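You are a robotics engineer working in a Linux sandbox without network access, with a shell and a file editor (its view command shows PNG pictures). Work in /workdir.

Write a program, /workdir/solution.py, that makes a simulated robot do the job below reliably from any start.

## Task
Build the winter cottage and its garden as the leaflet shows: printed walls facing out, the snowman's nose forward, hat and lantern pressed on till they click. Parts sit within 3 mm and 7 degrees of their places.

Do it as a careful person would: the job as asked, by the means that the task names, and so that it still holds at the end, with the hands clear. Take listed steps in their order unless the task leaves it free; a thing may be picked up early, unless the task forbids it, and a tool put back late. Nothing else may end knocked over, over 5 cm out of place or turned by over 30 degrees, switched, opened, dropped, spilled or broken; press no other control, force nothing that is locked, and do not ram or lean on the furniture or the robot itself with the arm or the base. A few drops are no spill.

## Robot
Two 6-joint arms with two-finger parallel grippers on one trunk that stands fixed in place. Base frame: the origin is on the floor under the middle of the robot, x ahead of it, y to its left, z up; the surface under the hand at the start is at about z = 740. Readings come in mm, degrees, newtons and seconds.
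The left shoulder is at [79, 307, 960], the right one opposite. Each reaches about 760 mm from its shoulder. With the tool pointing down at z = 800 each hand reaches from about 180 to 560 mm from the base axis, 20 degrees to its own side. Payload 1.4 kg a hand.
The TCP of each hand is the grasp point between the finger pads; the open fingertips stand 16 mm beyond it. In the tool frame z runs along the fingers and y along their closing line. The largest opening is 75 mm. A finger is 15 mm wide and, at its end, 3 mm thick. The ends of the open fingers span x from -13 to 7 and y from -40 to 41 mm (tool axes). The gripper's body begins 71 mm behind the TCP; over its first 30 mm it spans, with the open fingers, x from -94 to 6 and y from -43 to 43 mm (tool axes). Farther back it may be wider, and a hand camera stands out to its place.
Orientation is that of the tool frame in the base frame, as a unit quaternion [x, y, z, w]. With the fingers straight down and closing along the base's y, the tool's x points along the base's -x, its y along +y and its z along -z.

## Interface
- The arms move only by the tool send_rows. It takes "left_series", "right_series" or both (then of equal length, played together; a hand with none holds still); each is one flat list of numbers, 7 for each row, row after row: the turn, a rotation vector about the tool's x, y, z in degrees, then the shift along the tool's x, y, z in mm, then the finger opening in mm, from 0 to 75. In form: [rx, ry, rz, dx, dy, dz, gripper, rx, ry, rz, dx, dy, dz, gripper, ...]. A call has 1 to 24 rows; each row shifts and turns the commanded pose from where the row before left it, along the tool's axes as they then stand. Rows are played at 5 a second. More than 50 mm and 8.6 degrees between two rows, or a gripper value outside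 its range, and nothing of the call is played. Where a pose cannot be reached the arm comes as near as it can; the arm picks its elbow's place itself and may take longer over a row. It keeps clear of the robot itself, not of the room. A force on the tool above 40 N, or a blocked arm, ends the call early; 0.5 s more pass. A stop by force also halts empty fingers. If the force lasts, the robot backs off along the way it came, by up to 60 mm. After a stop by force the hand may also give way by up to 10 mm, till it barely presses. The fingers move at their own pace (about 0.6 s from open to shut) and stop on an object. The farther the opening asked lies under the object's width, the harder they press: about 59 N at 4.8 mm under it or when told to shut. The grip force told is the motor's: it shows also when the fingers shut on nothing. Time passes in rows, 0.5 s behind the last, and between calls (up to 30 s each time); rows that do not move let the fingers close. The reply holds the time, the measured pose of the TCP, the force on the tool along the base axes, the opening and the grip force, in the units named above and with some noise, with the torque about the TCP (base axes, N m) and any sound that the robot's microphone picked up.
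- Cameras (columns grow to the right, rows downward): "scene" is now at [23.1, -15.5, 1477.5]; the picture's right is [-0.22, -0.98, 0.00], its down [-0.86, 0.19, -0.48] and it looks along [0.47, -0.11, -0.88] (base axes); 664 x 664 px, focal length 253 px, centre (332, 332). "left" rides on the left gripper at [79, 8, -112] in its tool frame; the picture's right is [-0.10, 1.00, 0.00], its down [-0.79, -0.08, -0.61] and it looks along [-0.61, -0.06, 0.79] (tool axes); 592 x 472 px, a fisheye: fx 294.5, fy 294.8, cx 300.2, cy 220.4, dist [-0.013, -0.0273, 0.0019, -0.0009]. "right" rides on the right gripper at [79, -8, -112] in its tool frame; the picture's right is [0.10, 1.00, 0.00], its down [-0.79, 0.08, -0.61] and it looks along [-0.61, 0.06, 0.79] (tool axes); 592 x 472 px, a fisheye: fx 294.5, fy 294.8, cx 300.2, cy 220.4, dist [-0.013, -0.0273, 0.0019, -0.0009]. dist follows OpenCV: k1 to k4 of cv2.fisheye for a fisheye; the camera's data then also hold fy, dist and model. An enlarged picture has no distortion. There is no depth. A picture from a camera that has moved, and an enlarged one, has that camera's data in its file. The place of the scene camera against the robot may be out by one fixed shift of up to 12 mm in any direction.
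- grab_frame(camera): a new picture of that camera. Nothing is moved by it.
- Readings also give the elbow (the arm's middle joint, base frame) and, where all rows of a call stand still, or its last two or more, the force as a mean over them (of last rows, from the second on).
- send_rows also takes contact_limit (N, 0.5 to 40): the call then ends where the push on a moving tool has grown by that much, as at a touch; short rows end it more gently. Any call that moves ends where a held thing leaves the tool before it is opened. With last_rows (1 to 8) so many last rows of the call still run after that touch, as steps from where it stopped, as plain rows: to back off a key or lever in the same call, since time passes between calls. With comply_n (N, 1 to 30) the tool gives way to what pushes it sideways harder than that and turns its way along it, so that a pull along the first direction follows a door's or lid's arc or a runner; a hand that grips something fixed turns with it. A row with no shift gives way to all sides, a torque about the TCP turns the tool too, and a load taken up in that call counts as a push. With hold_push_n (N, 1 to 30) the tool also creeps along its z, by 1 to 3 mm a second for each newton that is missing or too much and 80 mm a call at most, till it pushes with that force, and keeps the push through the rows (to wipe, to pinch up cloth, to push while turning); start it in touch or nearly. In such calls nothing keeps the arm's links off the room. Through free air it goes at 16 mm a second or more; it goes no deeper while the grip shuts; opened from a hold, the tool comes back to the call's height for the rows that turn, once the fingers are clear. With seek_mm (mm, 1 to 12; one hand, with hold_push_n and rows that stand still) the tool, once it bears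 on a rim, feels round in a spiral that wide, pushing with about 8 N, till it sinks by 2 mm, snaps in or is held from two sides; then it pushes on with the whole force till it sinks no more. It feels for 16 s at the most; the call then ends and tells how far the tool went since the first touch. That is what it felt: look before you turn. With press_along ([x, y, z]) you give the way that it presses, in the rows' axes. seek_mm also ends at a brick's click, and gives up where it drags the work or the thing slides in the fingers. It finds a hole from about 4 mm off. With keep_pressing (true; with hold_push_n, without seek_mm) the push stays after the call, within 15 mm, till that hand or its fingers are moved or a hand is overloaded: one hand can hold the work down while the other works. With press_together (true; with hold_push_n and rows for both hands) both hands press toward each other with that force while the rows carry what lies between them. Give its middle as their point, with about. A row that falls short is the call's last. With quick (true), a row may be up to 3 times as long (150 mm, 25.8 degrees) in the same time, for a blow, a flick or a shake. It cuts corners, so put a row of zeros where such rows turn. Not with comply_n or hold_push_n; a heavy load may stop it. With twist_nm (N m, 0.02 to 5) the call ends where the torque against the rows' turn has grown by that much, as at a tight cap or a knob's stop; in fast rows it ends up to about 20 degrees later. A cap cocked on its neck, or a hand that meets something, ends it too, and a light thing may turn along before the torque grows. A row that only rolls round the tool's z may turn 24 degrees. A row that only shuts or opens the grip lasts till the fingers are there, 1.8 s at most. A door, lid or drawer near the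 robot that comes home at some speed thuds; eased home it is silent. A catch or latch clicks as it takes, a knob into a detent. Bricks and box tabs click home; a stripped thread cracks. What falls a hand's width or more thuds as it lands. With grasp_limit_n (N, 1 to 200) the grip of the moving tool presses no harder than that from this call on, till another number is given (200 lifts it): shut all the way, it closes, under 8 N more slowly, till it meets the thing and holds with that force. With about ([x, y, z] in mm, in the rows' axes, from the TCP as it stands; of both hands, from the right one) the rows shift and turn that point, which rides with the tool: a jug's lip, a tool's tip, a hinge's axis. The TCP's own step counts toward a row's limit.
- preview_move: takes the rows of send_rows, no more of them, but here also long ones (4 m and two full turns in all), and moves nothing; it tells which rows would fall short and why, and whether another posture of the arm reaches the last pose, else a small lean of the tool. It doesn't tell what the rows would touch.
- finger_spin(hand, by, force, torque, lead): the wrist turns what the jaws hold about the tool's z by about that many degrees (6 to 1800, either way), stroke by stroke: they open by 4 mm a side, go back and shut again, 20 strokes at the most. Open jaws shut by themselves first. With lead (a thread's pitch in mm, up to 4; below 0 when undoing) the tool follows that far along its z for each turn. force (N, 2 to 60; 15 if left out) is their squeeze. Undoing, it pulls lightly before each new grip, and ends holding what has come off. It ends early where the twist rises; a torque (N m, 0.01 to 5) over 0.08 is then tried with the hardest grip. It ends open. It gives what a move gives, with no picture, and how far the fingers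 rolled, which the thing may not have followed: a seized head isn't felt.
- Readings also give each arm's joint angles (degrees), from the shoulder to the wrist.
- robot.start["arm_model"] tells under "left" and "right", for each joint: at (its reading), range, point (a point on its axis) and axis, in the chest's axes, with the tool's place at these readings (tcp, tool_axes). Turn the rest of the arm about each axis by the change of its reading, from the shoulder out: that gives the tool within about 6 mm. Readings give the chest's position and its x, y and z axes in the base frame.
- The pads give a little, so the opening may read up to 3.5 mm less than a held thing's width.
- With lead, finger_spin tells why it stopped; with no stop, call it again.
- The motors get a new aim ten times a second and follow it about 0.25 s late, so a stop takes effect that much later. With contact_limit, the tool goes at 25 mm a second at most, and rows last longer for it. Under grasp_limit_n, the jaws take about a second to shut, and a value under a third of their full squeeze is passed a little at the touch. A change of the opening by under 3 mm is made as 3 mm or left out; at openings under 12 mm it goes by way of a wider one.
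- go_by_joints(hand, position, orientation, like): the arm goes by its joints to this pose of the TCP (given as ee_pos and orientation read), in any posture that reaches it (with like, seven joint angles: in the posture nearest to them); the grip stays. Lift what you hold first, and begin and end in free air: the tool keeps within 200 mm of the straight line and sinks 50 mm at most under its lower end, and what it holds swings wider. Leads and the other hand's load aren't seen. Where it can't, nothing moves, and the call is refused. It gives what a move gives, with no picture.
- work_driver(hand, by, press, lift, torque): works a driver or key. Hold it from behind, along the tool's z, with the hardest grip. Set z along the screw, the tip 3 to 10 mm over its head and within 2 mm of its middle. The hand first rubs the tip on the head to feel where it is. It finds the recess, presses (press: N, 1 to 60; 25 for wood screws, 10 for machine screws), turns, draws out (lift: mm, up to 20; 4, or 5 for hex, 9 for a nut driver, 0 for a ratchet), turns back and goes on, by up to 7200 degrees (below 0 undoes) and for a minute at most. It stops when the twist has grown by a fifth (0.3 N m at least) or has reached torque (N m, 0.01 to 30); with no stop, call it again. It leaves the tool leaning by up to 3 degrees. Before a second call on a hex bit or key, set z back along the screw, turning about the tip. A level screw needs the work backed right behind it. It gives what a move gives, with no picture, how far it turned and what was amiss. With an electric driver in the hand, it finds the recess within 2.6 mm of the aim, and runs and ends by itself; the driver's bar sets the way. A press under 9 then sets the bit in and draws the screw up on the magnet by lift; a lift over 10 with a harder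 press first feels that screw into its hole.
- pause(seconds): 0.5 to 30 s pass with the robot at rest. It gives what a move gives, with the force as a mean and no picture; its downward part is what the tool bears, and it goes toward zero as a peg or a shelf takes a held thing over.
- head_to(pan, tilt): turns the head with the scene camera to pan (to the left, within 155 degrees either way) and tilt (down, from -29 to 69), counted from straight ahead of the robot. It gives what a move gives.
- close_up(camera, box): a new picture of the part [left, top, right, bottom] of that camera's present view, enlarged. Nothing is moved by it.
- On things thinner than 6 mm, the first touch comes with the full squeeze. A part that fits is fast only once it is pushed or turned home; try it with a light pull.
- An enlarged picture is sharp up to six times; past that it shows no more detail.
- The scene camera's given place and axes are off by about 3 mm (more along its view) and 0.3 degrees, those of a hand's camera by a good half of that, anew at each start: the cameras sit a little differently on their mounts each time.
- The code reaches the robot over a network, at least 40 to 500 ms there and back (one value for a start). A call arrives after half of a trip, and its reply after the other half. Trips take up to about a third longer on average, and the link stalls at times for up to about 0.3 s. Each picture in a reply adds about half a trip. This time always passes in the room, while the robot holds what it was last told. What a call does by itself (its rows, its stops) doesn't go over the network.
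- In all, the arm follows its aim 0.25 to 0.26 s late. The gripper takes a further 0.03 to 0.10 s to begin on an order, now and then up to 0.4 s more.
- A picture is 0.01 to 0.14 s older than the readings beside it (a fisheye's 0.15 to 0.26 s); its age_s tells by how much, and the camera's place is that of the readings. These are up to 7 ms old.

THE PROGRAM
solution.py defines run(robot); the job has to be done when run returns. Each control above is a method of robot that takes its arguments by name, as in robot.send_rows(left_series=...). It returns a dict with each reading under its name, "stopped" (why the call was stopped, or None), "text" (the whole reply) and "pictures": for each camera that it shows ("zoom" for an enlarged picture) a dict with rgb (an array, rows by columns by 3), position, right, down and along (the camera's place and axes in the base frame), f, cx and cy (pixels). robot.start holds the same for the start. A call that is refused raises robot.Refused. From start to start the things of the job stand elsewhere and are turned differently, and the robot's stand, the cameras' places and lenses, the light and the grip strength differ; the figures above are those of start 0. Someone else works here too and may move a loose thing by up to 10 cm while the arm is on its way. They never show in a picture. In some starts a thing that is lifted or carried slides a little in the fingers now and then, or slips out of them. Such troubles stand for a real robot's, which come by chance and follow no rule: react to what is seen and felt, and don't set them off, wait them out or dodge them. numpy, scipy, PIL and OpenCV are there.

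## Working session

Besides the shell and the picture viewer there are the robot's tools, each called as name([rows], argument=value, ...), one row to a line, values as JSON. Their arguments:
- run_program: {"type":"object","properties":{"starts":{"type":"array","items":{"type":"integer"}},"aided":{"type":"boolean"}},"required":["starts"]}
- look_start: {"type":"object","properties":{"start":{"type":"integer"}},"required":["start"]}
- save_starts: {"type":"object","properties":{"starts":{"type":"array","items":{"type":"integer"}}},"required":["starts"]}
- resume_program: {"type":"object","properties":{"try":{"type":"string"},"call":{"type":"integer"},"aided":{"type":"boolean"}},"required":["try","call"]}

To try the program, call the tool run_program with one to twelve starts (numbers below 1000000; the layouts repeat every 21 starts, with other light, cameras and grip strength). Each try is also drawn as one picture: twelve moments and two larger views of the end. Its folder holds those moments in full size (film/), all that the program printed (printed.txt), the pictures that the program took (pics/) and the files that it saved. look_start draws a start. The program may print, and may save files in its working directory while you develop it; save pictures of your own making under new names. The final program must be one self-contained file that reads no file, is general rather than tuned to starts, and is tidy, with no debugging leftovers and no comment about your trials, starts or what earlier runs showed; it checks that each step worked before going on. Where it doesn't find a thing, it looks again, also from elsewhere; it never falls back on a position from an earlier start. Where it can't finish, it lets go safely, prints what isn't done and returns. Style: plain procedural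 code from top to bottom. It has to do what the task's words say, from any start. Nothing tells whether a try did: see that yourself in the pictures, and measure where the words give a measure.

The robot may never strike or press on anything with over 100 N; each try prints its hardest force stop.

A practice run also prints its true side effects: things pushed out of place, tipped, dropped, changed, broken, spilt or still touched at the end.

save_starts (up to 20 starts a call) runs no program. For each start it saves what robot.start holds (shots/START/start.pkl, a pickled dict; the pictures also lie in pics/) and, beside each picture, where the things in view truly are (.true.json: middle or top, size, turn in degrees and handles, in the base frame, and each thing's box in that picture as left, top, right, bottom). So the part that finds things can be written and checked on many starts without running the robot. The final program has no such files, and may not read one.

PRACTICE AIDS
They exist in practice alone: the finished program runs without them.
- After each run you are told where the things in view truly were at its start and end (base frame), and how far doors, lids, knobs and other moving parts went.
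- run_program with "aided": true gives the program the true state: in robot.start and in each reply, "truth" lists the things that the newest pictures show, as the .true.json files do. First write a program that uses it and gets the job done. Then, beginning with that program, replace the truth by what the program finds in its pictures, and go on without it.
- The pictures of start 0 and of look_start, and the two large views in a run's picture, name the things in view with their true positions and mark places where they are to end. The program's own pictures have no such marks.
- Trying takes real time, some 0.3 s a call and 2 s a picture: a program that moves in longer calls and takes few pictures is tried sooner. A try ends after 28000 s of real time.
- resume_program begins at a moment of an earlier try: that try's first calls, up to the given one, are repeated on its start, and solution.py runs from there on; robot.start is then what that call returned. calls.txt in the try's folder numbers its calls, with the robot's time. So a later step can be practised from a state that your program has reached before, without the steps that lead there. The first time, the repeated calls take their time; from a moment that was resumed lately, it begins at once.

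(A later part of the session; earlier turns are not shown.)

```bash
cd /workdir/dev; cat arm.py room.py
```

```text
# ---------------------------------------------------------------- where a hand truly is

STIFFNESS = np.array([80, 80, 80, 10, 10, 10.0])  # N m per radian
FRICTION = np.array([0.34, 0.98, 0.45, 0.5, 0.6, 0.5])  # degrees by which a turning joint trails its aim
SCATTER = np.array([0.09, 0.1, 0.17, 0.17, 0.09, 0.09])  # degrees by which a short step goes astray
MIDDLE = np.array([450.0, 0, 760])
ERRORS = np.hstack([  # how far each unknown of an arm may be off: its stand, its camera's seat, then those of slack()
    (9, 9, 3), [0.007] * 3, [1.5] * 3, [0.004] * 3, [0.12] * 6, (1.5, 0.6, 0.7, 3.5, 1.8, 2.2), [0.3] * 4, [0.12] * 2,
    [0.07] * 3])
PASSING, OFFSETS = slice(12, 18), slice(18, 24)


def new_arm(start, hand):
    """What is known of an arm. Its joints' offsets turn the hand about the TCP of the start rather than shift it."""
    q, mixing = best_joints(start, hand), np.eye(len(ERRORS))
    arm = {"hand": hand, "q": q, "aim": q, "way": np.zeros(6), "bias": np.array([0, -0.2, 0, 0, 0, 0]), "opening": 75.0,
           "snapped": False, "t": 0.0, "width": start[hand + "_width"], "holds": None, "lens": make_view(start["pictures"][hand])}
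    mixing[:3, OFFSETS] = -levers(arm, q)
    arm.update(errors=np.hstack([0 * ERRORS[:-3], -0.13, -0.07, -0.03]), doubt=mixing @ np.diag(ERRORS ** 2) @ mixing.T,
               seat=inv(forward(hand, q)) @ arm["lens"]["T"])
    return arm


def slack(hand, q, way):
    """How the links stand off their motors per unit of: passing errors, offsets, sag, and play under load and motion."""
    points, axes, T = arm_frames(hand, q)
    lever = -np.cross(axes, apply(T, (-30, 0, -90)) - points)[:, 2]
    E = np.eye(6)
    return np.hstack([E, E, (E * lever / (300, 300, 300, 100, 100, 100))[:, 1:5], (E * np.tanh(lever / 15))[:, 3:5],
                      (E * way)[:, [0, 4, 5]]])


def stand(arm):
    return shifted(np.eye(4), MIDDLE, arm["errors"][:6])


def link_angles(arm):
    return arm["q"] + slack(arm["hand"], arm["q"], arm["way"]) @ arm["errors"][12:]


def tool_pose(arm):
    return stand(arm) @ forward(arm["hand"], link_angles(arm))


def camera_pose(arm):
    return tool_pose(arm) @ shifted(arm["seat"], arm["seat"][:3, 3], arm["errors"][6:12])


def carried(twists, start, end):
    """Twists (columns) about one point, told about another."""
    return np.vstack([twists[:3] + np.cross(twists[3:].T, end - start).T, twists[3:]])


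def camera_effects(arm, pivot):
    """The twist of the hand's camera about the pivot, per unit of each unknown."""
    points, axes, T = arm_frames(arm["hand"], link_angles(arm))
    joints = np.radians(np.vstack([np.cross(axes, pivot - points).T, axes.T]))
    return np.hstack([carried(np.eye(6), MIDDLE, pivot),
                      carried(np.kron(np.eye(2), T[:3, :3]), apply(T, arm["seat"][:3, 3]), pivot),
                      joints @ slack(arm["hand"], arm["q"], arm["way"])])


def camera_doubt(arm, pivot):
    effects = camera_effects(arm, pivot)
    return effects @ arm["doubt"] @ effects.T


def learn_errors(arm, pivot, own, found):
    """Updates an arm's unknowns from a fit of something whose place is known, but for the covariance own."""
    effects = camera_effects(arm, pivot)
    gain = arm["doubt"] @ effects.T @ np.linalg.inv(effects @ arm["doubt"] @ effects.T + own)
    rest = np.eye(len(ERRORS)) - gain @ effects
    doubt = rest @ arm["doubt"] @ rest.T + gain @ (found["cov"] + own) @ gain.T
    arm["errors"], arm["doubt"] = arm["errors"] - gain @ found["twist"], (doubt + doubt.T) / 2


def note_reply(arm, reply):
    """Takes in new readings; the passing errors fade with the way gone."""
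    q = best_joints(reply, arm["hand"])
    step = q - arm["q"]
    kept = np.ones(len(ERRORS))
    kept[PASSING] = np.exp(-np.linalg.norm(step) / 60) * np.where(np.abs(step) > 0.1, 0.9, 1)
    arm["errors"] = kept * arm["errors"]
    arm["doubt"] = arm["doubt"] * np.outer(kept, kept) + np.diag((1 - kept ** 2) * ERRORS ** 2)
    arm["q"], arm["width"], arm["t"] = q, reply[arm["hand"] + "_width"], reply["t"]
    arm["snapped"] = arm["snapped"] or "snap" in reply["text"]


# ---------------------------------------------------------------- moving

def sync_command(cell, arm):
    """Sets the arm's command to where the arm stands."""
    T, arm["aim"] = forward(arm["hand"], arm["q"]), arm["q"]
    try:
        note_reply(arm, cell["robot"].go_by_joints(
            hand=arm["hand"], position=T[:3, 3].tolist(), like=np.insert(arm["q"], 2, 0).tolist(),
            orientation=Rotation.from_matrix(T[:3, :3]).as_quat().tolist()))
    except cell["robot"].Refused as refusal:
        say("REFUSED", refusal)
        print("the %s arm's command wasn't set anew: %s" % (arm["hand"], refusal))


def send_aims(cell, arm, aims, **options):
    """Sends the motors through these aims, a row or more for each. Returns why it was stopped, or None."""
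    hand, rows = arm["hand"], []
    for aim in aims:
        for n in range(1, 60):
            poses = [forward(hand, q) for q in np.linspace(arm["aim"], aim, n + 1)]
            steps = [inv(a) @ b for a, b in zip(poses, poses[1:])]
            steps = np.array([np.hstack([np.degrees(rotvec(step[:3, :3])), step[:3, 3]]) for step in steps])
            if np.linalg.norm(steps[:, :3], axis=1).max() < 8.5 and np.linalg.norm(steps[:, 3:], axis=1).max() < 49:
                break
        rows += [step + [float(arm["opening"])] for step in steps.tolist()]
        arm["aim"] = aim
    for part in np.array_split(np.array(rows), (len(rows) + 23) // 24):
        reply = cell["robot"].send_rows(**{hand + "_series": part.ravel().tolist()}, **options)
        note_reply(arm, reply)
        if reply["stopped"]:
            cell["stops"] += 1
            sync_command(cell, arm)
            return reply["stopped"]
    return None


def levers(arm, q, spot=(0, 0, 0)):
    """How a spot, given in the tool's axes, moves per degree of each joint."""
    points, axes, T = arm_frames(arm["hand"], q)
    return np.radians(np.cross(axes, apply(T, spot) - points)).T


def play(cell, arm, links, pushes=None, spot=(0, 0, 0), again=True):
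    """Moves through these link angles. The aims lead by the joints' friction, and by what the pushes (N) need.

    A move without pushes is a free one: it ends at rest, and teaches how far each joint stays off its aim hereabouts.
    Where it ends far off, a row has fallen short: the command is then set anew, and the rest is tried again.
    """
    at, way, motors, bias = link_angles(arm), arm["way"], arm["q"], arm["bias"]
    span = np.abs(np.array(links) - at).max(0)
    moved = span > (0.1, 0.05, 0.05, 0.05, 0.05, 0.05)
    first = (links[min(2, len(links) - 1)] - at) * moved
    aims = [motors + bias + 0.7 * FRICTION * np.sign(first) * (np.abs(first) > 0.05)] if pushes is None else []
    stretch, since, was = np.zeros(6), motors, way
    for k, q in enumerate(links):
        step = (q - at) * (np.abs(q - at) > 0.03) * moved
        back = step * stretch < 0
        stretch, since, was = step + stretch * ~back, np.where(back, motors, since), np.where(back, way, was)
        way, at = np.where(step != 0, np.sign(step), way), at + step
        motors = at - slack(arm["hand"], at, way) @ arm["errors"][12:]
        aims.append(motors + bias + np.sign(stretch) * FRICTION)
        if pushes is not None:
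            aims[-1] = aims[-1] + np.degrees(np.degrees(pushes[k] @ levers(arm, at, spot)) / 1000 / STIFFNESS)
    lead = aims[-1]
    if pushes is None:
        aims += [lead, motors + bias]
    stopped = send_aims(cell, arm, np.clip(aims, JOINT_RANGE[:, 0] + 0.5, JOINT_RANGE[:, 1] - 0.5))
    step, lag = arm["q"] - since, lead - arm["q"]
    arm["way"] = np.clip(was + step * (np.abs(step) > 0.05) / 0.13, -1, 1)
    if pushes is not None or stopped:
        return stopped
    miss = inv(forward(arm["hand"], motors)) @ forward(arm["hand"], arm["q"])
    miss = max(np.linalg.norm(miss[:3, 3]), 3 * np.degrees(np.linalg.norm(rotvec(miss[:3, :3]))))
    if miss > 5.5:
        say("ASTRAY", arm["hand"], "wanted", motors.round(1), "off", (arm["q"] - motors).round(1), round(miss, 1))
        sync_command(cell, arm)
        if again:
            return play(cell, arm, np.linspace(link_angles(arm), links[-1], 5)[1:], again=False) if miss < 40 else "fell short"
    else:
        turned, slipped = step * np.sign(stretch) > SCATTER, (step * stretch <= 0) & (np.abs(step) > 0.12)
        bias = bias + 0.35 * turned * (lag - np.sign(stretch) * FRICTION - bias) - 0.4 * slipped * step
        arm["bias"] = np.clip(bias, lag - FRICTION - SCATTER, lag + FRICTION + SCATTER).clip(-1, 1)
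    return None


def on_arc(arm, q, spot, rise):
    """The link angles q, with the shoulder alone turned so that a spot on the tool rises by so many mm."""
    return q + np.eye(6)[1] * rise / levers(arm, q, spot)[2, 1]


def inch(cell, arm, T, spot, within, above=0, per_degree=0.16):
    """Brings a spot on the tool to its place in the pose T by short steps of few joints. Returns the miss that is left.

    With above, it ends that much higher, where the shoulder alone will lower it onto its place.
    """
    misses = []
    while True:
        now, q = tool_pose(arm), link_angles(arm)
        effects = np.vstack([levers(arm, q, spot), arm_frames(arm["hand"], q)[1].T])
        miss = np.hstack([apply(now, spot) - apply(T, spot), np.degrees(rotvec(now[:3, :3] @ T[:3, :3].T))])
        weights = np.diag([1, 1, 1] + [per_degree] * 3)
        if above:
            arc = effects[:, 1] / effects[2, 1]
            miss, weights[:, 2] = miss - above * arc, -weights @ arc
            weights[2, 2] = 0.16
        effects, miss = weights @ effects, weights @ miss
        trace_inch(arm, miss)
        misses.append(np.linalg.norm(miss))
        stuck = len(misses) > 2 and misses[-1] > max(2.5, 0.8 * misses[-3])
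        if misses[-1] < within * (0.92 + 0.08 * len(misses)) or misses[-1] > 12 or stuck or len(misses) > 6:
            return misses[-1]
        choices = []
        for used in np.indices((2,) * 6).reshape(6, -1).T[1:]:
            step = np.linalg.solve((effects * used).T @ (effects * used) + 0.01 * np.eye(6), -(effects * used).T @ miss)
            astray = ((effects * used * SCATTER * (1.7, 1, 1, 1, 1, 1)) ** 2).sum()
            choices.append((((miss + effects @ step) ** 2).sum() + astray, step))
        step = min(choices, key=lambda choice: choice[0])[1]
        arm["asked"] = step
        play(cell, arm, [q + step] * 2)


def eased(length):
    """Shares of a way, row by row, with a soft start and a softer end; length is counted in full steps."""
    n = int(np.ceil(length)) + 3
    k = np.arange(n)
    speeds = np.minimum(np.minimum(1, 0.45 * (k + 1)), 0.09 * (n - k) ** 1.7)
    return np.cumsum(speeds) / speeds.sum()


def between(A, B, shares, pivot=(0, 0, 0)):
    """Poses on the way from A to B; the pivot, given in their own axes, goes straight."""
    start = apply(A, pivot)
    twist = np.hstack([apply(B, pivot) - start, rotvec(B[:3, :3] @ A[:3, :3].T)])
    return np.array([shifted(A, start, share * twist) for share in shares])


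def joints_for(arm, poses):
    return inverse(arm["hand"], inv(stand(arm)) @ np.array(poses))


def follow(cell, arm, poses, pushes=None, spot=(0, 0, 0)):
    return play(cell, arm, joints_for(arm, poses), pushes, spot)


def glide(cell, arm, T, step=20.0):
    """Moves the tool straight to the pose T, by about so many mm a row."""
    A = tool_pose(arm)
    length = max(np.linalg.norm(T[:3, 3] - A[:3, 3]) / step, np.degrees(np.linalg.norm(rotvec(T[:3, :3] @ A[:3, :3].T))) / 6)
    return follow(cell, arm, between(A, T, eased(length)))


def lifted(T, dz):
    return pose(None, (0, 0, dz)) @ T


def set_fingers(cell, arm, opening, **options):
    arm["opening"] = opening
    send_aims(cell, arm, [arm["aim"]], **options)
    return arm["width"]


def route(cell, arm, T, opening, gap):
    """Link angles, row by row, that take the hand with what it holds to the pose T, by this gap over everything."""
    hand, cloud = arm["hand"], laden_cloud(cell, arm, opening)
    heights = widened(height_map(cell), 12)
    if np.linalg.norm((tool_pose(arm) - T)[:2, 3]) > 60:
        heights = np.maximum(heights, 98)
    ends = [wrist_place(hand, inv(stand(arm)) @ end) for end in (tool_pose(arm), T)]
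    for swing in (0, 50, 100, 150):
        places = np.linspace(*ends, 31)
        places[:, 1] += swing * np.sin(np.linspace(0, np.pi, 31)) ** 0.7
        for _ in range(2):
            poses = np.array([stand(arm) @ forward(hand, q) for q in joints_at(places)])
            points = placed(poses, cloud)
            lift = (height_at(heights, points) - points[..., 2]).max(1) + gap
            lift = np.maximum(gaussian_filter1d(maximum_filter1d(lift, 5), 1.0), lift).clip(0)
            places[:, 2] += np.minimum(np.maximum.accumulate(lift), np.maximum.accumulate(lift[::-1])[::-1])
        if not meets_trunk(arm, poses[2:-2], cloud[::2]).any():
            break
    places[3:-3, 1] = np.minimum(places[3:-3, 1], np.sqrt((REACH - 6) ** 2 - places[3:-3, 2] ** 2))
    rows = [ends[0]]
    for leg in (np.array([ends[0], places[0]]), places, np.array([places[-1], ends[1]])):
        steps = np.abs(np.diff(leg, axis=0))
        steps = np.maximum(np.linalg.norm(steps[:, :3] * (9, 1, 1), axis=1) / (42 if len(leg) > 2 else 25),
                           np.linalg.norm(steps[:, [0, 3, 4, 5]], axis=1) / 7.5)
        gone = np.hstack([0, np.cumsum(steps)])
        if gone[-1] > 0.02:
            rows += list(np.stack([np.interp(gone[-1] * eased(gone[-1]), gone, column) for column in leg.T], 1))
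    return joints_at(np.array(rows[1:] or rows))


def travel(cell, arm, T, opening=None):
    """Takes the hand to the pose T; after a stop it goes on higher up. Tells whether it got there."""
    if opening is not None:
        arm["opening"] = opening
    return any(not play(cell, arm, route(cell, arm, T, arm["opening"], gap)) for gap in (15, 35, 60))


def parking(hand):
    return pose(turn("z", 55 * SIDE[hand]) @ DOWN, (215, 520 * SIDE[hand], 965))


def park(cell, but=None):
    """Takes the hands out of the way."""
    for hand, arm in cell["arms"].items():
        if arm is not but and np.linalg.norm(tool_pose(arm)[:3, 3] - parking(hand)[:3, 3]) > 30:
            travel(cell, arm, parking(hand))


# ---------------------------------------------------------------- room for the hand

MAP_CORNER, MAP_SIZE = np.array([0, -750]), (950, 1450)
CLOUDS = {}
PLATE = whole([solid(box(-120, 164, -405, 405, 789, 860))], [], [], None, [])  # it carries the arms


def hand_cloud(hand, opening):
    """Points all over the hand and wrist, in the tool's axes."""
    key = hand, int(np.ceil(opening / 2))
    if key not in CLOUDS:
        pieces = [piece["corners"] for piece in hand_shape(hand, 2 * key[1])["solids"]]
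        pieces += [np.vstack([ring(r, z, 8, (89, 11 * SIDE[hand])) for r, z in ball(18, -123, -141, -105)]),
                   np.vstack([ring(42, z, 8, (-44, 0)) for z in (-205, -145)])]
        CLOUDS[key] = np.vstack([np.vstack([corners, surface_points(corners, 5 if corners[:, 2].max() > 0 else 10)[:, :3]])
                                 for corners in pieces])
    return CLOUDS[key]


def placed(poses, cloud):
    return cloud @ poses[:, :3, :3].transpose(0, 2, 1) + poses[:, None, :3, 3]


def at_trunk(points, margin, plate_only=False):
    """Whether any of each row of points lies at the plate that carries the arms, under it, or at their shoulders."""
    x, y, z = np.moveaxis(points, -1, 0)
    plate = (x < 164 + margin) & (np.abs(y) < 405 + margin) & (z < 860 + margin) & (z > (789 - margin) * plate_only)
    return (plate | (np.hypot(x - 72, np.abs(y) - 300) < 54 + margin) & (z > 850) & (z < 1020)).any(-1)


def meets_trunk(arm, poses, cloud, leeway=0, plate_only=False):
    """Whether the hand at each pose is too near the robot's body, either truly or as its motors read it."""
    points = placed(poses, cloud)
    meets = at_trunk(points, -2 - leeway, plate_only)
    for k in np.nonzero(at_trunk(points, 40) & ~meets)[0]:
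        read = forward(arm["hand"], joints_for(arm, poses[k]) - arm["errors"][OFFSETS])
        meets[k] = at_trunk(apply(read, cloud), 10 - 1.5 * leeway, plate_only)
    return meets


def laden_cloud(cell, arm, opening):
    """Points all over the hand and what it holds, in the tool's axes."""
    cloud = hand_cloud(arm["hand"], max(arm["width"], opening))
    if arm["holds"]:
        thing = cell["things"][arm["holds"]]
        cloud = np.vstack([cloud, apply(thing["grip"], thing["form"]["skin"][::2, :3])])
    return cloud


def off_trunk(cell, arm, T):
    """The tool pose T, drawn forward as far as it takes to have the hand out from under the plate."""
    poses = np.array([pose(None, (x, 0, 0)) @ T for x in range(0, 49, 4)])
    return poses[meets_trunk(arm, poses, laden_cloud(cell, arm, arm["opening"])[::2], 1).argmin()]


def relief(thing):
    """The top of a thing in mm over the table, on a grid of 1 mm: (where it lies on the map, heights)."""
    if thing.get("relief") is None or thing["relief"][0] is not thing["T"]:
        corners = apply(thing["T"], thing["form"]["corners"])[:, :2] - MAP_CORNER
        low = np.clip(corners.min(0), 0, MAP_SIZE).astype(int)
        high = np.clip(corners.max(0) + 2, 0, MAP_SIZE).astype(int)
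        x, y = np.meshgrid(*(np.arange(a, b, dtype=np.float32) + c for a, b, c in zip(low, high, MAP_CORNER)), indexing="ij")
        heights = np.zeros(x.shape, np.float32)
        for piece in thing["form"]["solids"]:
            normals = piece["normals"] @ thing["T"][:3, :3].T
            top, bottom = np.full(x.shape, np.inf), np.full(x.shape, -np.inf)
            for (nx, ny, nz), offset in zip(normals, piece["offsets"] - normals @ thing["T"][:3, 3] - 0.3):
                z = -(nx * x + ny * y + offset) / (nz if abs(nz) > 1e-6 else 1e-6)
                top, bottom = (np.minimum(top, z), bottom) if nz > -1e-6 else (top, np.maximum(bottom, z))
            heights = np.maximum(heights, np.where(top >= bottom, top - TABLE, 0))
        thing["relief"] = thing["T"], np.s_[low[0]:high[0], low[1]:high[1]], heights.clip(0, 235).round().astype(np.uint8)
    return thing["relief"][1:]


def height_map(cell, but=()):
    """The height of everything over the table; the neighbours' things at both sides count as a low wall."""
    heights = np.zeros(MAP_SIZE, np.uint8)
    if "band" in cell:
        heights[:, :int(cell["band"][0] - MAP_CORNER[1])] = heights[:, int(cell["band"][1] - MAP_CORNER[1]):] = 38
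    for thing in standing(cell, but).values():
        where, top = relief(thing)
        heights[where] = np.maximum(heights[where], top)
    return heights


def widened(heights, by):
    return cv2.dilate(heights, cv2.getStructuringElement(cv2.MORPH_ELLIPSE, (2 * by + 1,) * 2))


def height_at(heights, points):
    i, j = (np.clip(points[..., k] - MAP_CORNER[k] + 0.5, 0, MAP_SIZE[k] - 1).astype(np.int32) for k in (0, 1))
    return heights[i, j] + np.float32(TABLE)


def room_maps(cell, but=()):
    """Height maps with a growing gap kept round the parts; the first must never be entered."""
    heights = height_map(cell, but)
    boards = height_map(cell, [name for name in cell["things"] if name not in BOARDS])
    parts = np.where(heights > boards, heights, 0)
    return np.stack([np.maximum(widened(boards, gap), np.where(widened(parts, gap) > 0, widened(parts, gap) + gap, 0))
                     for gap in (2, 4, 7, 11)], -1)


def strain(arm, poses, leeway=0):
    """How awkward these tool poses are for the arm; infinite where it doesn't reach them with room to spare."""
    places = wrist_place(arm["hand"], inv(stand(arm)) @ poses)
    q = joints_at(places) - arm["errors"][OFFSETS]
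    spare = np.minimum(q - JOINT_RANGE[:, 0], JOINT_RANGE[:, 1] - q) - (3, 3, 3, 9, 12, 5)
    spare[:, 0] = np.minimum(spare[:, 0], 2 * (82 - q[:, 0]))
    spare[:, 2] = REACH - np.hypot(places[:, 1], np.maximum(np.abs(places[:, 2]), places[:, 2] + 15))
    cost = 3 * np.exp(-spare.clip(0) / 12).sum(1) + ((q[:, 4] - 90) / 60) ** 2 + 0.3 * (q[:, 5] / 90) ** 2
    return np.where((spare > -leeway * np.array([1, 1, 4, 2, 2, 1])).all(1) & (places[:, 1] > 90 - 5 * leeway), cost, np.inf)


def blindness(arm, poses, maps):
    """For each tool pose, the share of the camera's view of the fingers that something stands in."""
    targets = np.array([(0, 0, 12), (25, 0, 12), (-25, 0, 12), (0, 25, 12), (0, -25, 12)])
    lines = np.linspace(0.65 * targets + 0.35 * arm["seat"][:3, 3], arm["seat"][:3, 3], 10, axis=1)
    points = placed(poses, lines.reshape(-1, 3)).reshape(len(poses), *lines.shape)
    return ((height_at(maps[..., 0], points) > points[..., 2]).any(2) | at_trunk(points, 6, True)).mean(1)


def pose_costs(arm, poses, opening, maps, leeway=0):
    """The cost of having the open hand at each pose, having come from above.

    Leeway eases the margins of a plan, and lets a hand that leans toward the trunk reach under the plate.
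    """
    cost = strain(arm, poses, leeway)
    cloud = hand_cloud(arm["hand"], opening).astype(np.float32)
    for group in np.array_split(np.nonzero(np.isfinite(cost))[0], 1 + len(cost) // 400):
        points = placed(poses[group].astype(np.float32), cloud)
        inside = (height_at(maps, points) + 0.5 - 0.7 * leeway > points[..., 2:]).any(1)
        cost[group] += np.where(inside[:, 0], np.inf, inside[:, 1:] @ (3, 1.5, 0.5))
        group = group[~inside[:, 0]]
        cost[group] += 10 * blindness(arm, poses[group], maps) ** 2
        group = group[meets_trunk(arm, poses[group], cloud[::4], leeway)]
        slips_under = (leeway > 0) & (poses[group, 0, 2] < -0.45) & ~meets_trunk(arm, poses[group], cloud[::2], leeway, True)
        cost[group] += np.where(slips_under, 3 + 20 * np.abs(poses[group, 0, 1]), np.inf)
    return cost
```

```bash
cd /workdir/dev; cat plan.py job.py main.py
```

```text
# ---------------------------------------------------------------- choosing grips

GRIPS = {  # heights on the part where it may be pinched, where along the fingers, its width there, the squeeze (N)
    "tea light": ([13.5], 11, 36, 20), "roof": ([66], 7, 18, 30),
    "window gable": ([55, 68], 4, 3, 40), "door gable": ([55, 68], 4, 3, 40), "side wall": ([42], 4, 3, 40),
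    "fence": ([17], 6, 3, 40), "gate post": ([30], 6, 12, 30),
    "green tree": ([33], 13, 29, 15), "teal tree": ([29], 13, 26, 15), "gold tree": ([26], 13, 23, 15),
    "snowman body": ([25.5], 9, 28.6, 25), "lamp post": ([23], 11, 10.4, 30),
    "snowman head": ([8.5], 11.5, 22, 25), "hat": ([9.5], 11.5, 14, 40), "lantern": ([4.5], 12, 15, 55)}
END_GRIPS = {"fence": ([15], 9, 68, 40), "lantern": ([10.5], 13, 21, 15)}  # the same, from end to end
FLAT = WALLS + ("fence",)


def likenesses(kind):
    """The turns about its own z that leave a part looking the same."""
    count = 36 if kind in ROUND else {"gate post": 4, "fence": 2, "roof": 2}.get(kind, 1)
    return np.array([pose(turn("z", 360 * k / count)) for k in range(count)])


def hold_of(kind, grip):
    """With the tool at this pose in a part's axes: the heights for it, where along the fingers, the width, the squeeze."""
    by_ends = kind in END_GRIPS and abs(grip[2 if kind in ROUND else 0, 1]) > 0.7
    return (END_GRIPS if by_ends else GRIPS)[kind]


def grips_of(cell, kind):
    """The tool poses in which a part may be held, in the part's axes, and how much each is disliked."""
    if kind not in cell["grips"]:
        spins = range(0, 360 // len(likenesses(kind)), 90 if kind in ("roof", "fence") else 180)
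        leans = range(-75, 76, 5) if kind in FLAT else range(-130, 131, 5)
        if kind == "snowman head":
            spins, leans = (70, 80, 90, 100, 110, 250, 270, 290), leans[::2]
        turns = [(turn("z", spin) @ turn("y", -lean), min((lean / 22) ** 2, 4 + abs(lean) / 22))
                 for spin in spins for lean in leans]
        if kind == "lantern":
            turns += [(turn("z", spin) @ turn("x", roll), 3) for spin in (0, 5) for roll in (90, -90)]
        poses, costs = [], []
        for R, cost in turns:
            R = R @ DOWN
            heights, pad, width, _ = hold_of(kind, R)
            solids = hand_shape("right", width + 3)["solids"]
            by_ends = width != GRIPS[kind][2]
            cost += 6 * by_ends + (6 * (R[1, 0] > 0) + 5 * R[0, 0] ** 2) * (kind == "snowman head")
            for k, height in enumerate(heights):
                grip = pose(R, (0, 0, height) - R @ (2 if kind == "lantern" and by_ends else 0, 0, pad))
                if (distance_to(solids, apply(inv(grip), cell["forms"][kind]["skin"][:, :3])) > 0).all():
                    poses.append(grip)
                    costs.append(cost + 0.3 * k)
        cell["grips"][kind] = np.array(poses), np.array(costs)
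    return cell["grips"][kind]


def grip_costs(cell, kind, T, gap, maps, failed=(), leeway=0):
    """For each hand and grip, the least cost of holding a part that stands at T, and the tool's pose for it.

    gap: by how much the fingers are to open beyond the part; failed: (hand, tool pose) that didn't work there.
    """
    grips = grips_of(cell, kind)[0]
    poses = T @ likenesses(kind) @ grips[:, None]
    widths = np.array([hold_of(kind, grip)[2] for grip in grips])
    costs = np.zeros((2,) + poses.shape[:2])
    for k, hand in enumerate(SIDE):
        for width in set(widths):
            some = poses[widths == width]
            costs[k, widths == width] = pose_costs(cell["arms"][hand], some.reshape(-1, 4, 4),
                                                   min(width + gap - 1.5 * leeway, 75), maps, leeway).reshape(some.shape[:2])
        for other, tool in failed:
            if other == hand:
                costs[k] += 1 + 5 * np.exp(((poses[..., :3, :3] * tool[:3, :3]).sum((2, 3)) - 3) / 0.3)
    return costs.min(2), poses[np.arange(len(grips)), costs.argmin(2)]


def pose_on(cell, on, place):
    """The pose of a place given in the axes of the thing named, or else of the robot. A pin faces as the base does."""
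    if on is None:
        return place
    T = cell["things"][on]["T"]
    return T @ pose(turn("z", 0 if on in BOARDS else heading(cell["things"]["base"]["T"]) - heading(T))) @ place


def apart(thing, A, B):
    """How far two poses of a part are from each other: at its foot and its middle in mm, and in degrees."""
    alike = A @ likenesses(thing["kind"])
    off = inv(alike[(alike[:, :3, :3] * B[:3, :3]).sum((1, 2)).argmax()]) @ B
    angles = np.degrees(rotvec(off[:3, :3])) * (1, 1, thing["kind"] not in ROUND)
    return np.linalg.norm([off[:3, 3], middle_of(thing, off) - thing["form"]["centre"], angles], axis=1)


def free_spots(cell, name, maps, count):
    """Places on the table, in reach of both hands where possible, with room all round for a part."""
    free = (maps[..., 0] == 0).astype(np.uint8)
    free[:int(cell["front"] - MAP_CORNER[0])] = 0
    points = grid(230, 560, -420, 360, 10, TABLE).reshape(-1, 3)
    room = height_at(cv2.distanceTransform(free, cv2.DIST_L2, 3), points) - TABLE
    room -= 0.8 * cell["things"][name]["form"]["radius"]
    worth = np.where(room > 10, np.minimum(room, 45) - 0.08 * np.hypot(points[:, 0] - 340, points[:, 1]), -np.inf)
    spots = []
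    while len(spots) < count and np.isfinite(worth.max()):
        spots.append(points[worth.argmax()])
        worth[np.linalg.norm(points - spots[-1], axis=1) < 70] = -np.inf
    return spots


def stopovers(cell, name, maps):
    """Where a part may be put down for a new grip: (the board that it then stands in, its place)."""
    form, kind = cell["things"][name]["form"], cell["things"][name]["kind"]
    if kind in FLAT:
        slots = [("base", pose(turn("z", a), (x, y, 0))) for x, y, a in SLOTS.values()]
        slots += [("rack", pose(None, (x, y, 0))) for x, y in RACK_SLOTS]
        return [(on, place @ pose(turn("z", a))) for on, place in slots for a in (0, 180)[:2 // len(likenesses(kind))]
                if height_at(maps[..., 0], apply(pose_on(cell, on, place), grid(-41, 41, 0, 0, 2))).max() < TABLE + 20]
    found = []
    for spot in free_spots(cell, name, maps, 5):
        for a, b in RESTS[kind][2]:
            T = at_rest(form, turn("x", a) @ turn("y", b), TABLE)
            T[:2, 3] -= apply(T, form["centre"])[:2]
            yaws = [0] if kind in ROUND and abs(T[2, 2]) > 0.99 else range(0, 360, 30)
            found += [(None, pose(turn("z", yaw), spot * (1, 1, 0)) @ T) for yaw in yaws]
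    return found


def plan_move(cell, name, later=None, leeway=0):
    """The first leg of the cheapest way to bring a part to its place, with stopovers if need be, or None.

    With later, which is the cell as it will be by then, the part is to wait at its first stopover.
    """
    thing = cell["things"][name]
    kind, maps = thing["kind"], room_maps(cell, [name])
    maps_then = room_maps(later, [name]) if later else maps
    dislike = grips_of(cell, kind)[1]
    take, tools = grip_costs(cell, kind, thing["T"], 11, maps, thing["failed takes"], leeway)
    goal = pose_on(later or cell, *STEPS[name])
    onward = grip_costs(cell, kind, goal, 7, maps_then, thing["failed puts"], leeway)[0] + dislike
    stops, leg, target = [STEPS[name]], onward + (np.inf if later else 0), np.zeros(take.shape, int)
    if (take + leg).min() > 16 and np.isfinite(take).any():
        maps = np.maximum(maps, maps_then)
        stops += stopovers(cell, name, maps)
        poses = [pose_on(cell, *stop) for stop in stops[1:]]
        rests = np.array([grip_costs(cell, kind, T, 11, maps, thing["failed stops"])[0] for T in poses])
        risks = np.array([10 if T[2, 2] > 0.99 else 14 for T in poses])
        for _ in range(3 if poses else 0):
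            through = rests + dislike + ((rests + onward).min((1, 2)) + risks)[:, None, None]
            target = np.where(through.min(0) < leg, through.argmin(0) + 1, target)
            leg, onward = np.minimum(leg, through.min(0)), np.minimum(onward, through.min(0))
    best = np.unravel_index((take + leg).argmin(), take.shape)
    if not np.isfinite((take + leg)[best]):
        return plan_move(cell, name, later, leeway + 1) if leeway < 2 else None
    return {"arm": cell["arms"][list(SIDE)[best[0]]], "tool": tools[best], "stop": stops[target[best]],
            "last leg": target[best] == 0, "cost": (take + leg)[best] + 12 * leeway}


def as_built(cell, name, board=None, T=None):
    """A copy of the cell as it will be when a part's turn comes, and with a board drawn to T."""
    later = dict(cell, things={other: dict(thing) for other, thing in cell["things"].items()})
    if board:
        move_board(later, board, T)
    for other in list(STEPS)[:list(STEPS).index(name)]:
        later["things"][other].update(T=pose_on(later, *STEPS[other]), on="base")
    return later


def plan_drag(cell, board):
    """Where to draw a board if a flat part's place in it is barely in reach; else None."""
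    things, now = cell["things"], cell["things"][board]["T"]
    places = {name: STEPS[name][1] if board == "base" else inv(now) @ thing["T"]
              for name, thing in standing(cell).items() if thing["on"] == "rack"}

    def costs_at(T):
        for name, place in places.items():
            kind, maps = things[name]["kind"], room_maps(as_built(cell, name, board, T), [name])
            for spare in (8, 0):
                costs = grip_costs(cell, kind, pose(None, (spare, 0, 0)) @ T @ place, 11 if board == "rack" else 7, maps)[0]
                cost = (costs + grips_of(cell, kind)[1]).min() + 8 - spare
                if np.isfinite(cost):
                    break
            yield np.clip(cost - 5, 0, 30)

    costs = list(costs_at(now))
    if max(costs, default=0) < 5:
        return None
    members = [other for other, thing in things.items() if other == board or thing["on"] == board]
    others = widened(height_map(cell, members), 3)
    boards = widened(height_map(cell, [other for other in things if other == board or other not in BOARDS]), 3)
    choices = [(sum(costs) - 2, None)]
    for back in (15, 28, 40):
        for angle in (0, -10, 10, -19, 19):
            T = pose(None, (-back, 0, 0)) @ things[board]["home"] @ pose(turn("z", angle))
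            outline = apply(T, things[board]["form"]["skin"][:, :3])
            if (height_at(boards, outline) == TABLE).all():
                effort = 0.02 * back + (0.2 if board == "base" else 0.05) * abs(angle)
                choices.append((sum(costs_at(T)) + effort + 3 * (height_at(others, outline) > TABLE).any(), T))
    return min(choices, key=lambda choice: choice[0])[1]


def plan_handle(cell, board, T):
    """By which of its walls, and how held, a board is best drawn to T: (name, arm, tool's pose), or None."""
    choices, arms = [(np.inf, None)], list(cell["arms"].values())
    for name, thing in standing(cell).items():
        if thing["on"] == board and thing["kind"] in WALLS:
            costs, tools = grip_costs(cell, thing["kind"], thing["T"], 11, room_maps(cell, [name]), thing["failed takes"])
            costs += grips_of(cell, thing["kind"])[1]
            costs += [strain(arm, T @ inv(cell["things"][board]["T"]) @ tools[k]) for k, arm in enumerate(arms)]
            k = np.unravel_index(costs.argmin(), costs.shape)
            choices.append((costs[k], (name, arms[k[0]], tools[k])))
    return min(choices, key=lambda choice: choice[0])[1]


def plan_aside(cell, name, board=None, T=None):
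    """The move that puts a loose part aside if it will be hard to take in its turn, or a board is to run into it."""
    thing, later = cell["things"][name], as_built(cell, name, board, T)
    if thing["T"] is None or thing["on"]:
        return None
    then = plan_move(later, name)
    cost = then["cost"] if then else np.inf
    if board and distance_to(cell["forms"][board]["solids"], apply(inv(T) @ thing["T"], thing["form"]["skin"][:, :3])).min() < 4:
        cost = np.inf
    move = plan_move(cell, name, later) if cost > 18 else None
    return move if move and move["cost"] < cost - 3 else None


# ---------------------------------------------------------------- the job

GABLES = ("door gable", "window gable")
NEEDS = {"roof": ("tea light", "side wall 1", "side wall 2") + GABLES, "lantern": ("lamp post",),
         "snowman head": ("snowman body",), "hat": ("snowman head",)}
DRAGS = {"door gable": "rack", "window gable": "base"}  # which board may be drawn nearer before a step
STEP_TIME, JOB_TIME, MOST_STOPS = 450, 2700, 6  # seconds, and stops by force, after which the robot gives up


def carry(cell, name, move):
    """Makes one planned move with a part. Tells whether the part then stands where the move was to end."""
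    arm = move["arm"]
    say("plan", name, arm["hand"], "goal" if move["last leg"] else move["stop"][0], round(move["cost"], 1),
        inverse(arm["hand"], move["tool"]).round())
    done = take(cell, name, arm, move["tool"]) and put(cell, arm, *move["stop"])
    if arm["holds"]:
        set_aside(cell, arm)
    return done


def clear_the_way(cell, board=None, T=None):
    """Puts those loose parts aside that would be hard to take in their turn, or that a board would run into."""
    for name in LOOSE:
        for _ in range(3):
            move = plan_aside(cell, name, board, T)
            if move is None or carry(cell, name, move):
                break
            if cell["things"][name]["T"] is None:
                search(cell, name)


def draw_near(cell, board):
    """Draws a board a little nearer, by a wall that stands in it, if its far slots are barely in reach."""
    things, T = cell["things"], plan_drag(cell, board)
    if T is None:
        return
    clear_the_way(cell, board, T)
    for _ in range(4):
        handle = plan_handle(cell, board, T)
        off = inv(things[board]["T"]) @ T
        if handle is None or np.linalg.norm(off[:3, 3]) < 7 and abs(heading(off)) < 4:
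            return
        name, arm, tool = handle
        say("DRAG", board, name, arm["hand"], (T - things[board]["T"])[:2, 3], heading(off))
        if grasp(cell, name, arm, tool):
            start, before = tool_pose(arm), things[board]["T"]
            slot = inv(before) @ things[name]["T"]
            poses = between(start, T @ inv(before) @ start, eased(10))
            way = (poses[-1] - start)[:3, 3]
            pull = (5 if board == "base" else 2) * way / max(np.linalg.norm(way), 10)
            follow(cell, arm, poses, np.outer(np.minimum(np.arange(len(poses)) / 4, 1), pull))
            move_board(cell, board, tool_pose(arm) @ inv(start) @ before)
            let_go(cell, arm, board, slot)
            if not sight_board(cell, arm, [hand_view(cell, arm)], board, things[board]["T"][:3, 3]):
                find_board_again(cell, board)
            say("dragged", (things[board]["T"] - T)[:2, 3], heading(inv(T) @ things[board]["T"]))


def off_place(cell, name, T):
    return apart(cell["things"][name], pose_on(cell, *STEPS[name]), T)


def in_place(cell, name):
    """Whether a part stands in its slot or hole or on its pin, though it may lean or be turned."""
    thing = cell["things"][name]
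    return thing["on"] == "base" and off_place(cell, name, thing["T"])[0] < 3


def inspect(cell, name, within, arm=None):
    """Looks whether a part sits within so many mm of its place; if it seems not to, also from elsewhere."""
    thing, eyes, amiss = cell["things"][name], [], []
    for attempt in range(4):
        if attempt or arm is None:
            arm = look_at_part(cell, name, eyes)
        found = sight_seated(cell, arm, name, *STEPS[name], 1.5) if arm else None
        if found and found["shows"]:
            _, shift, angle = off_place(cell, name, found["T"])
            clear = np.degrees(np.sqrt(found["cov"][5, 5])) < 2.5
            say("check", name, "shift %.1f angle %.1f" % (shift, angle), clear)
            if name in CLICKED or clear and shift < within and angle < 2.5 + within:
                return True
            amiss += [found["T"]] * bool(clear)
            if len(amiss) == 2:
                break
    say("BAD", name, len(amiss))
    if amiss:
        thing["T"] = amiss[-1]
    else:
        forget(thing)
    return False


def set_right(cell, name, move):
    """Grips a part that leans or is turned in its place, and rights it there. Tells whether it did."""
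    arm, (on, place) = move["arm"], STEPS[name]
    say("ADJUST", name, arm["hand"], round(move["cost"], 1))
    if not grasp(cell, name, arm, move["tool"]):
        return False
    places = place @ likenesses(cell["things"][name]["kind"])
    place = places[(pose_on(cell, on, places) * load_pose(cell, arm))[:, :3, :3].sum((1, 2)).argmax()]
    goal = pose_on(cell, on, place)
    steer(cell, arm, goal, ((0, 0, 1.5), 6, (0, 0, 0)))
    inch(cell, arm, tool_for(cell, arm, goal, (0, 0, 1.5))[0], (0, 0, 0), 1.2, per_degree=0.5)
    let_go(cell, arm, on, place)
    return True


def clock(cell):
    return max(arm["t"] for arm in cell["arms"].values())


def install(cell, name, within):
    """Brings a part to its place, by way of stopovers where need be. Tells whether it is then seen to sit right."""
    thing, end, rightings = cell["things"][name], min(clock(cell) + STEP_TIME, JOB_TIME), 0
    for _ in range(12):
        if clock(cell) > end or cell["stops"] > MOST_STOPS or rightings == 3 or thing["T"] is None and not search(cell, name):
            break
        foot, shift, angle = off_place(cell, name, thing["T"]) + (np.inf if name in CLICKED else 0)
        if shift < 1.2 and angle < 2.5:
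            if inspect(cell, name, within):
                return True
            continue
        move = plan_move(cell, name)
        if move is None:
            say("NO PLAN", name)
            if thing["on"] or thing["not at"]:
                break
            forget(thing)
        elif move["last leg"] and foot < 1.8 and angle < 30:
            rightings += 1
            if set_right(cell, name, move) and inspect(cell, name, within, move["arm"]):
                return True
        elif carry(cell, name, move) and move["last leg"] and inspect(cell, name, within, move["arm"]):
            return True
    return False


def make_sure(cell, name, within=2.1):
    """Installs a part if all that it needs is in place; one that was installed before is looked at again."""
    thing = cell["things"][name]
    if not (thing["done"] and inspect(cell, name, within)):
        thing["done"] = all(in_place(cell, other) for other in NEEDS.get(name, ())) and install(cell, name, within)
    say("RESULT", name, thing["done"])


def prepare(robot):
    """Surveys the table and learns the arms' errors. Returns all that is known, or None if the kit isn't found."""
    cell = {"robot": robot, "forms": kit_shapes(), "things": {}, "grips": {}, "stops": 0,
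            "arms": {hand: new_arm(robot.start, hand) for hand in SIDE}}
    DEV["cell"] = cell
    for arm in cell["arms"].values():
        sync_command(cell, arm)
    for pan, tilt in ((0, 60), (-12, 55), (12, 65), (0, 50)):
        robot.head_to(pan=pan, tilt=tilt)
        if survey(cell):
            break
    else:
        return None
    for arm in cell["arms"].values():
        calibrate(cell, arm)
    say("front", cell["front"], "band", np.round(cell["band"]), [a["errors"][:3].round() for a in cell["arms"].values()])
    for name in LOOSE:
        if not (cell["things"][name]["sure"] or confirm(cell, name)):
            search(cell, name)
    return cell


def do_step(cell, name):
    """Does one step of the leaflet. The gables may lean till the roof is due."""
    if name == "tea light":
        clear_the_way(cell)
    if name in DRAGS:
        draw_near(cell, DRAGS[name])
    for gable in GABLES * (name == "roof"):
        make_sure(cell, gable)
    make_sure(cell, name, 4.5 if name in GABLES else 2.1)


def guarded(cell, work, name):
    """Does a piece of the job. If it is broken off, the hands put down what they hold."""
    try:
        work(cell, name)
    except (cell["robot"].Refused, ValueError) as trouble:
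        say("CRASH", __import__("traceback").format_exc()[-500:])
        print("broken off at the %s: %s" % (name, trouble))
        for arm in cell["arms"].values():
            sync_command(cell, arm)
            if arm["holds"]:
                set_aside(cell, arm)


def run(robot):
    cell = restore(robot, *RESUME) if RESUME else prepare(robot)  # DEV: cell = prepare(robot)
    if cell is None:
        print("not done: anything, as the base, the rack and the holder weren't all found")
        return
    for name in STEPS:
        if cell["things"][name]["done"]: continue  # DEV:
        checkpoint(cell, name)
        guarded(cell, do_step, name)
    checkpoint(cell, "review")
    for name in STEPS:
        if name not in NEEDS["roof"] + ("snowman body", "lamp post"):
            guarded(cell, make_sure, name)
    park(cell)
    checkpoint(cell, "end")
    missing = [name for name in STEPS if not cell["things"][name]["done"]]
    print("not done: " + ", ".join(missing) if missing else "every part was seen in its place")
```

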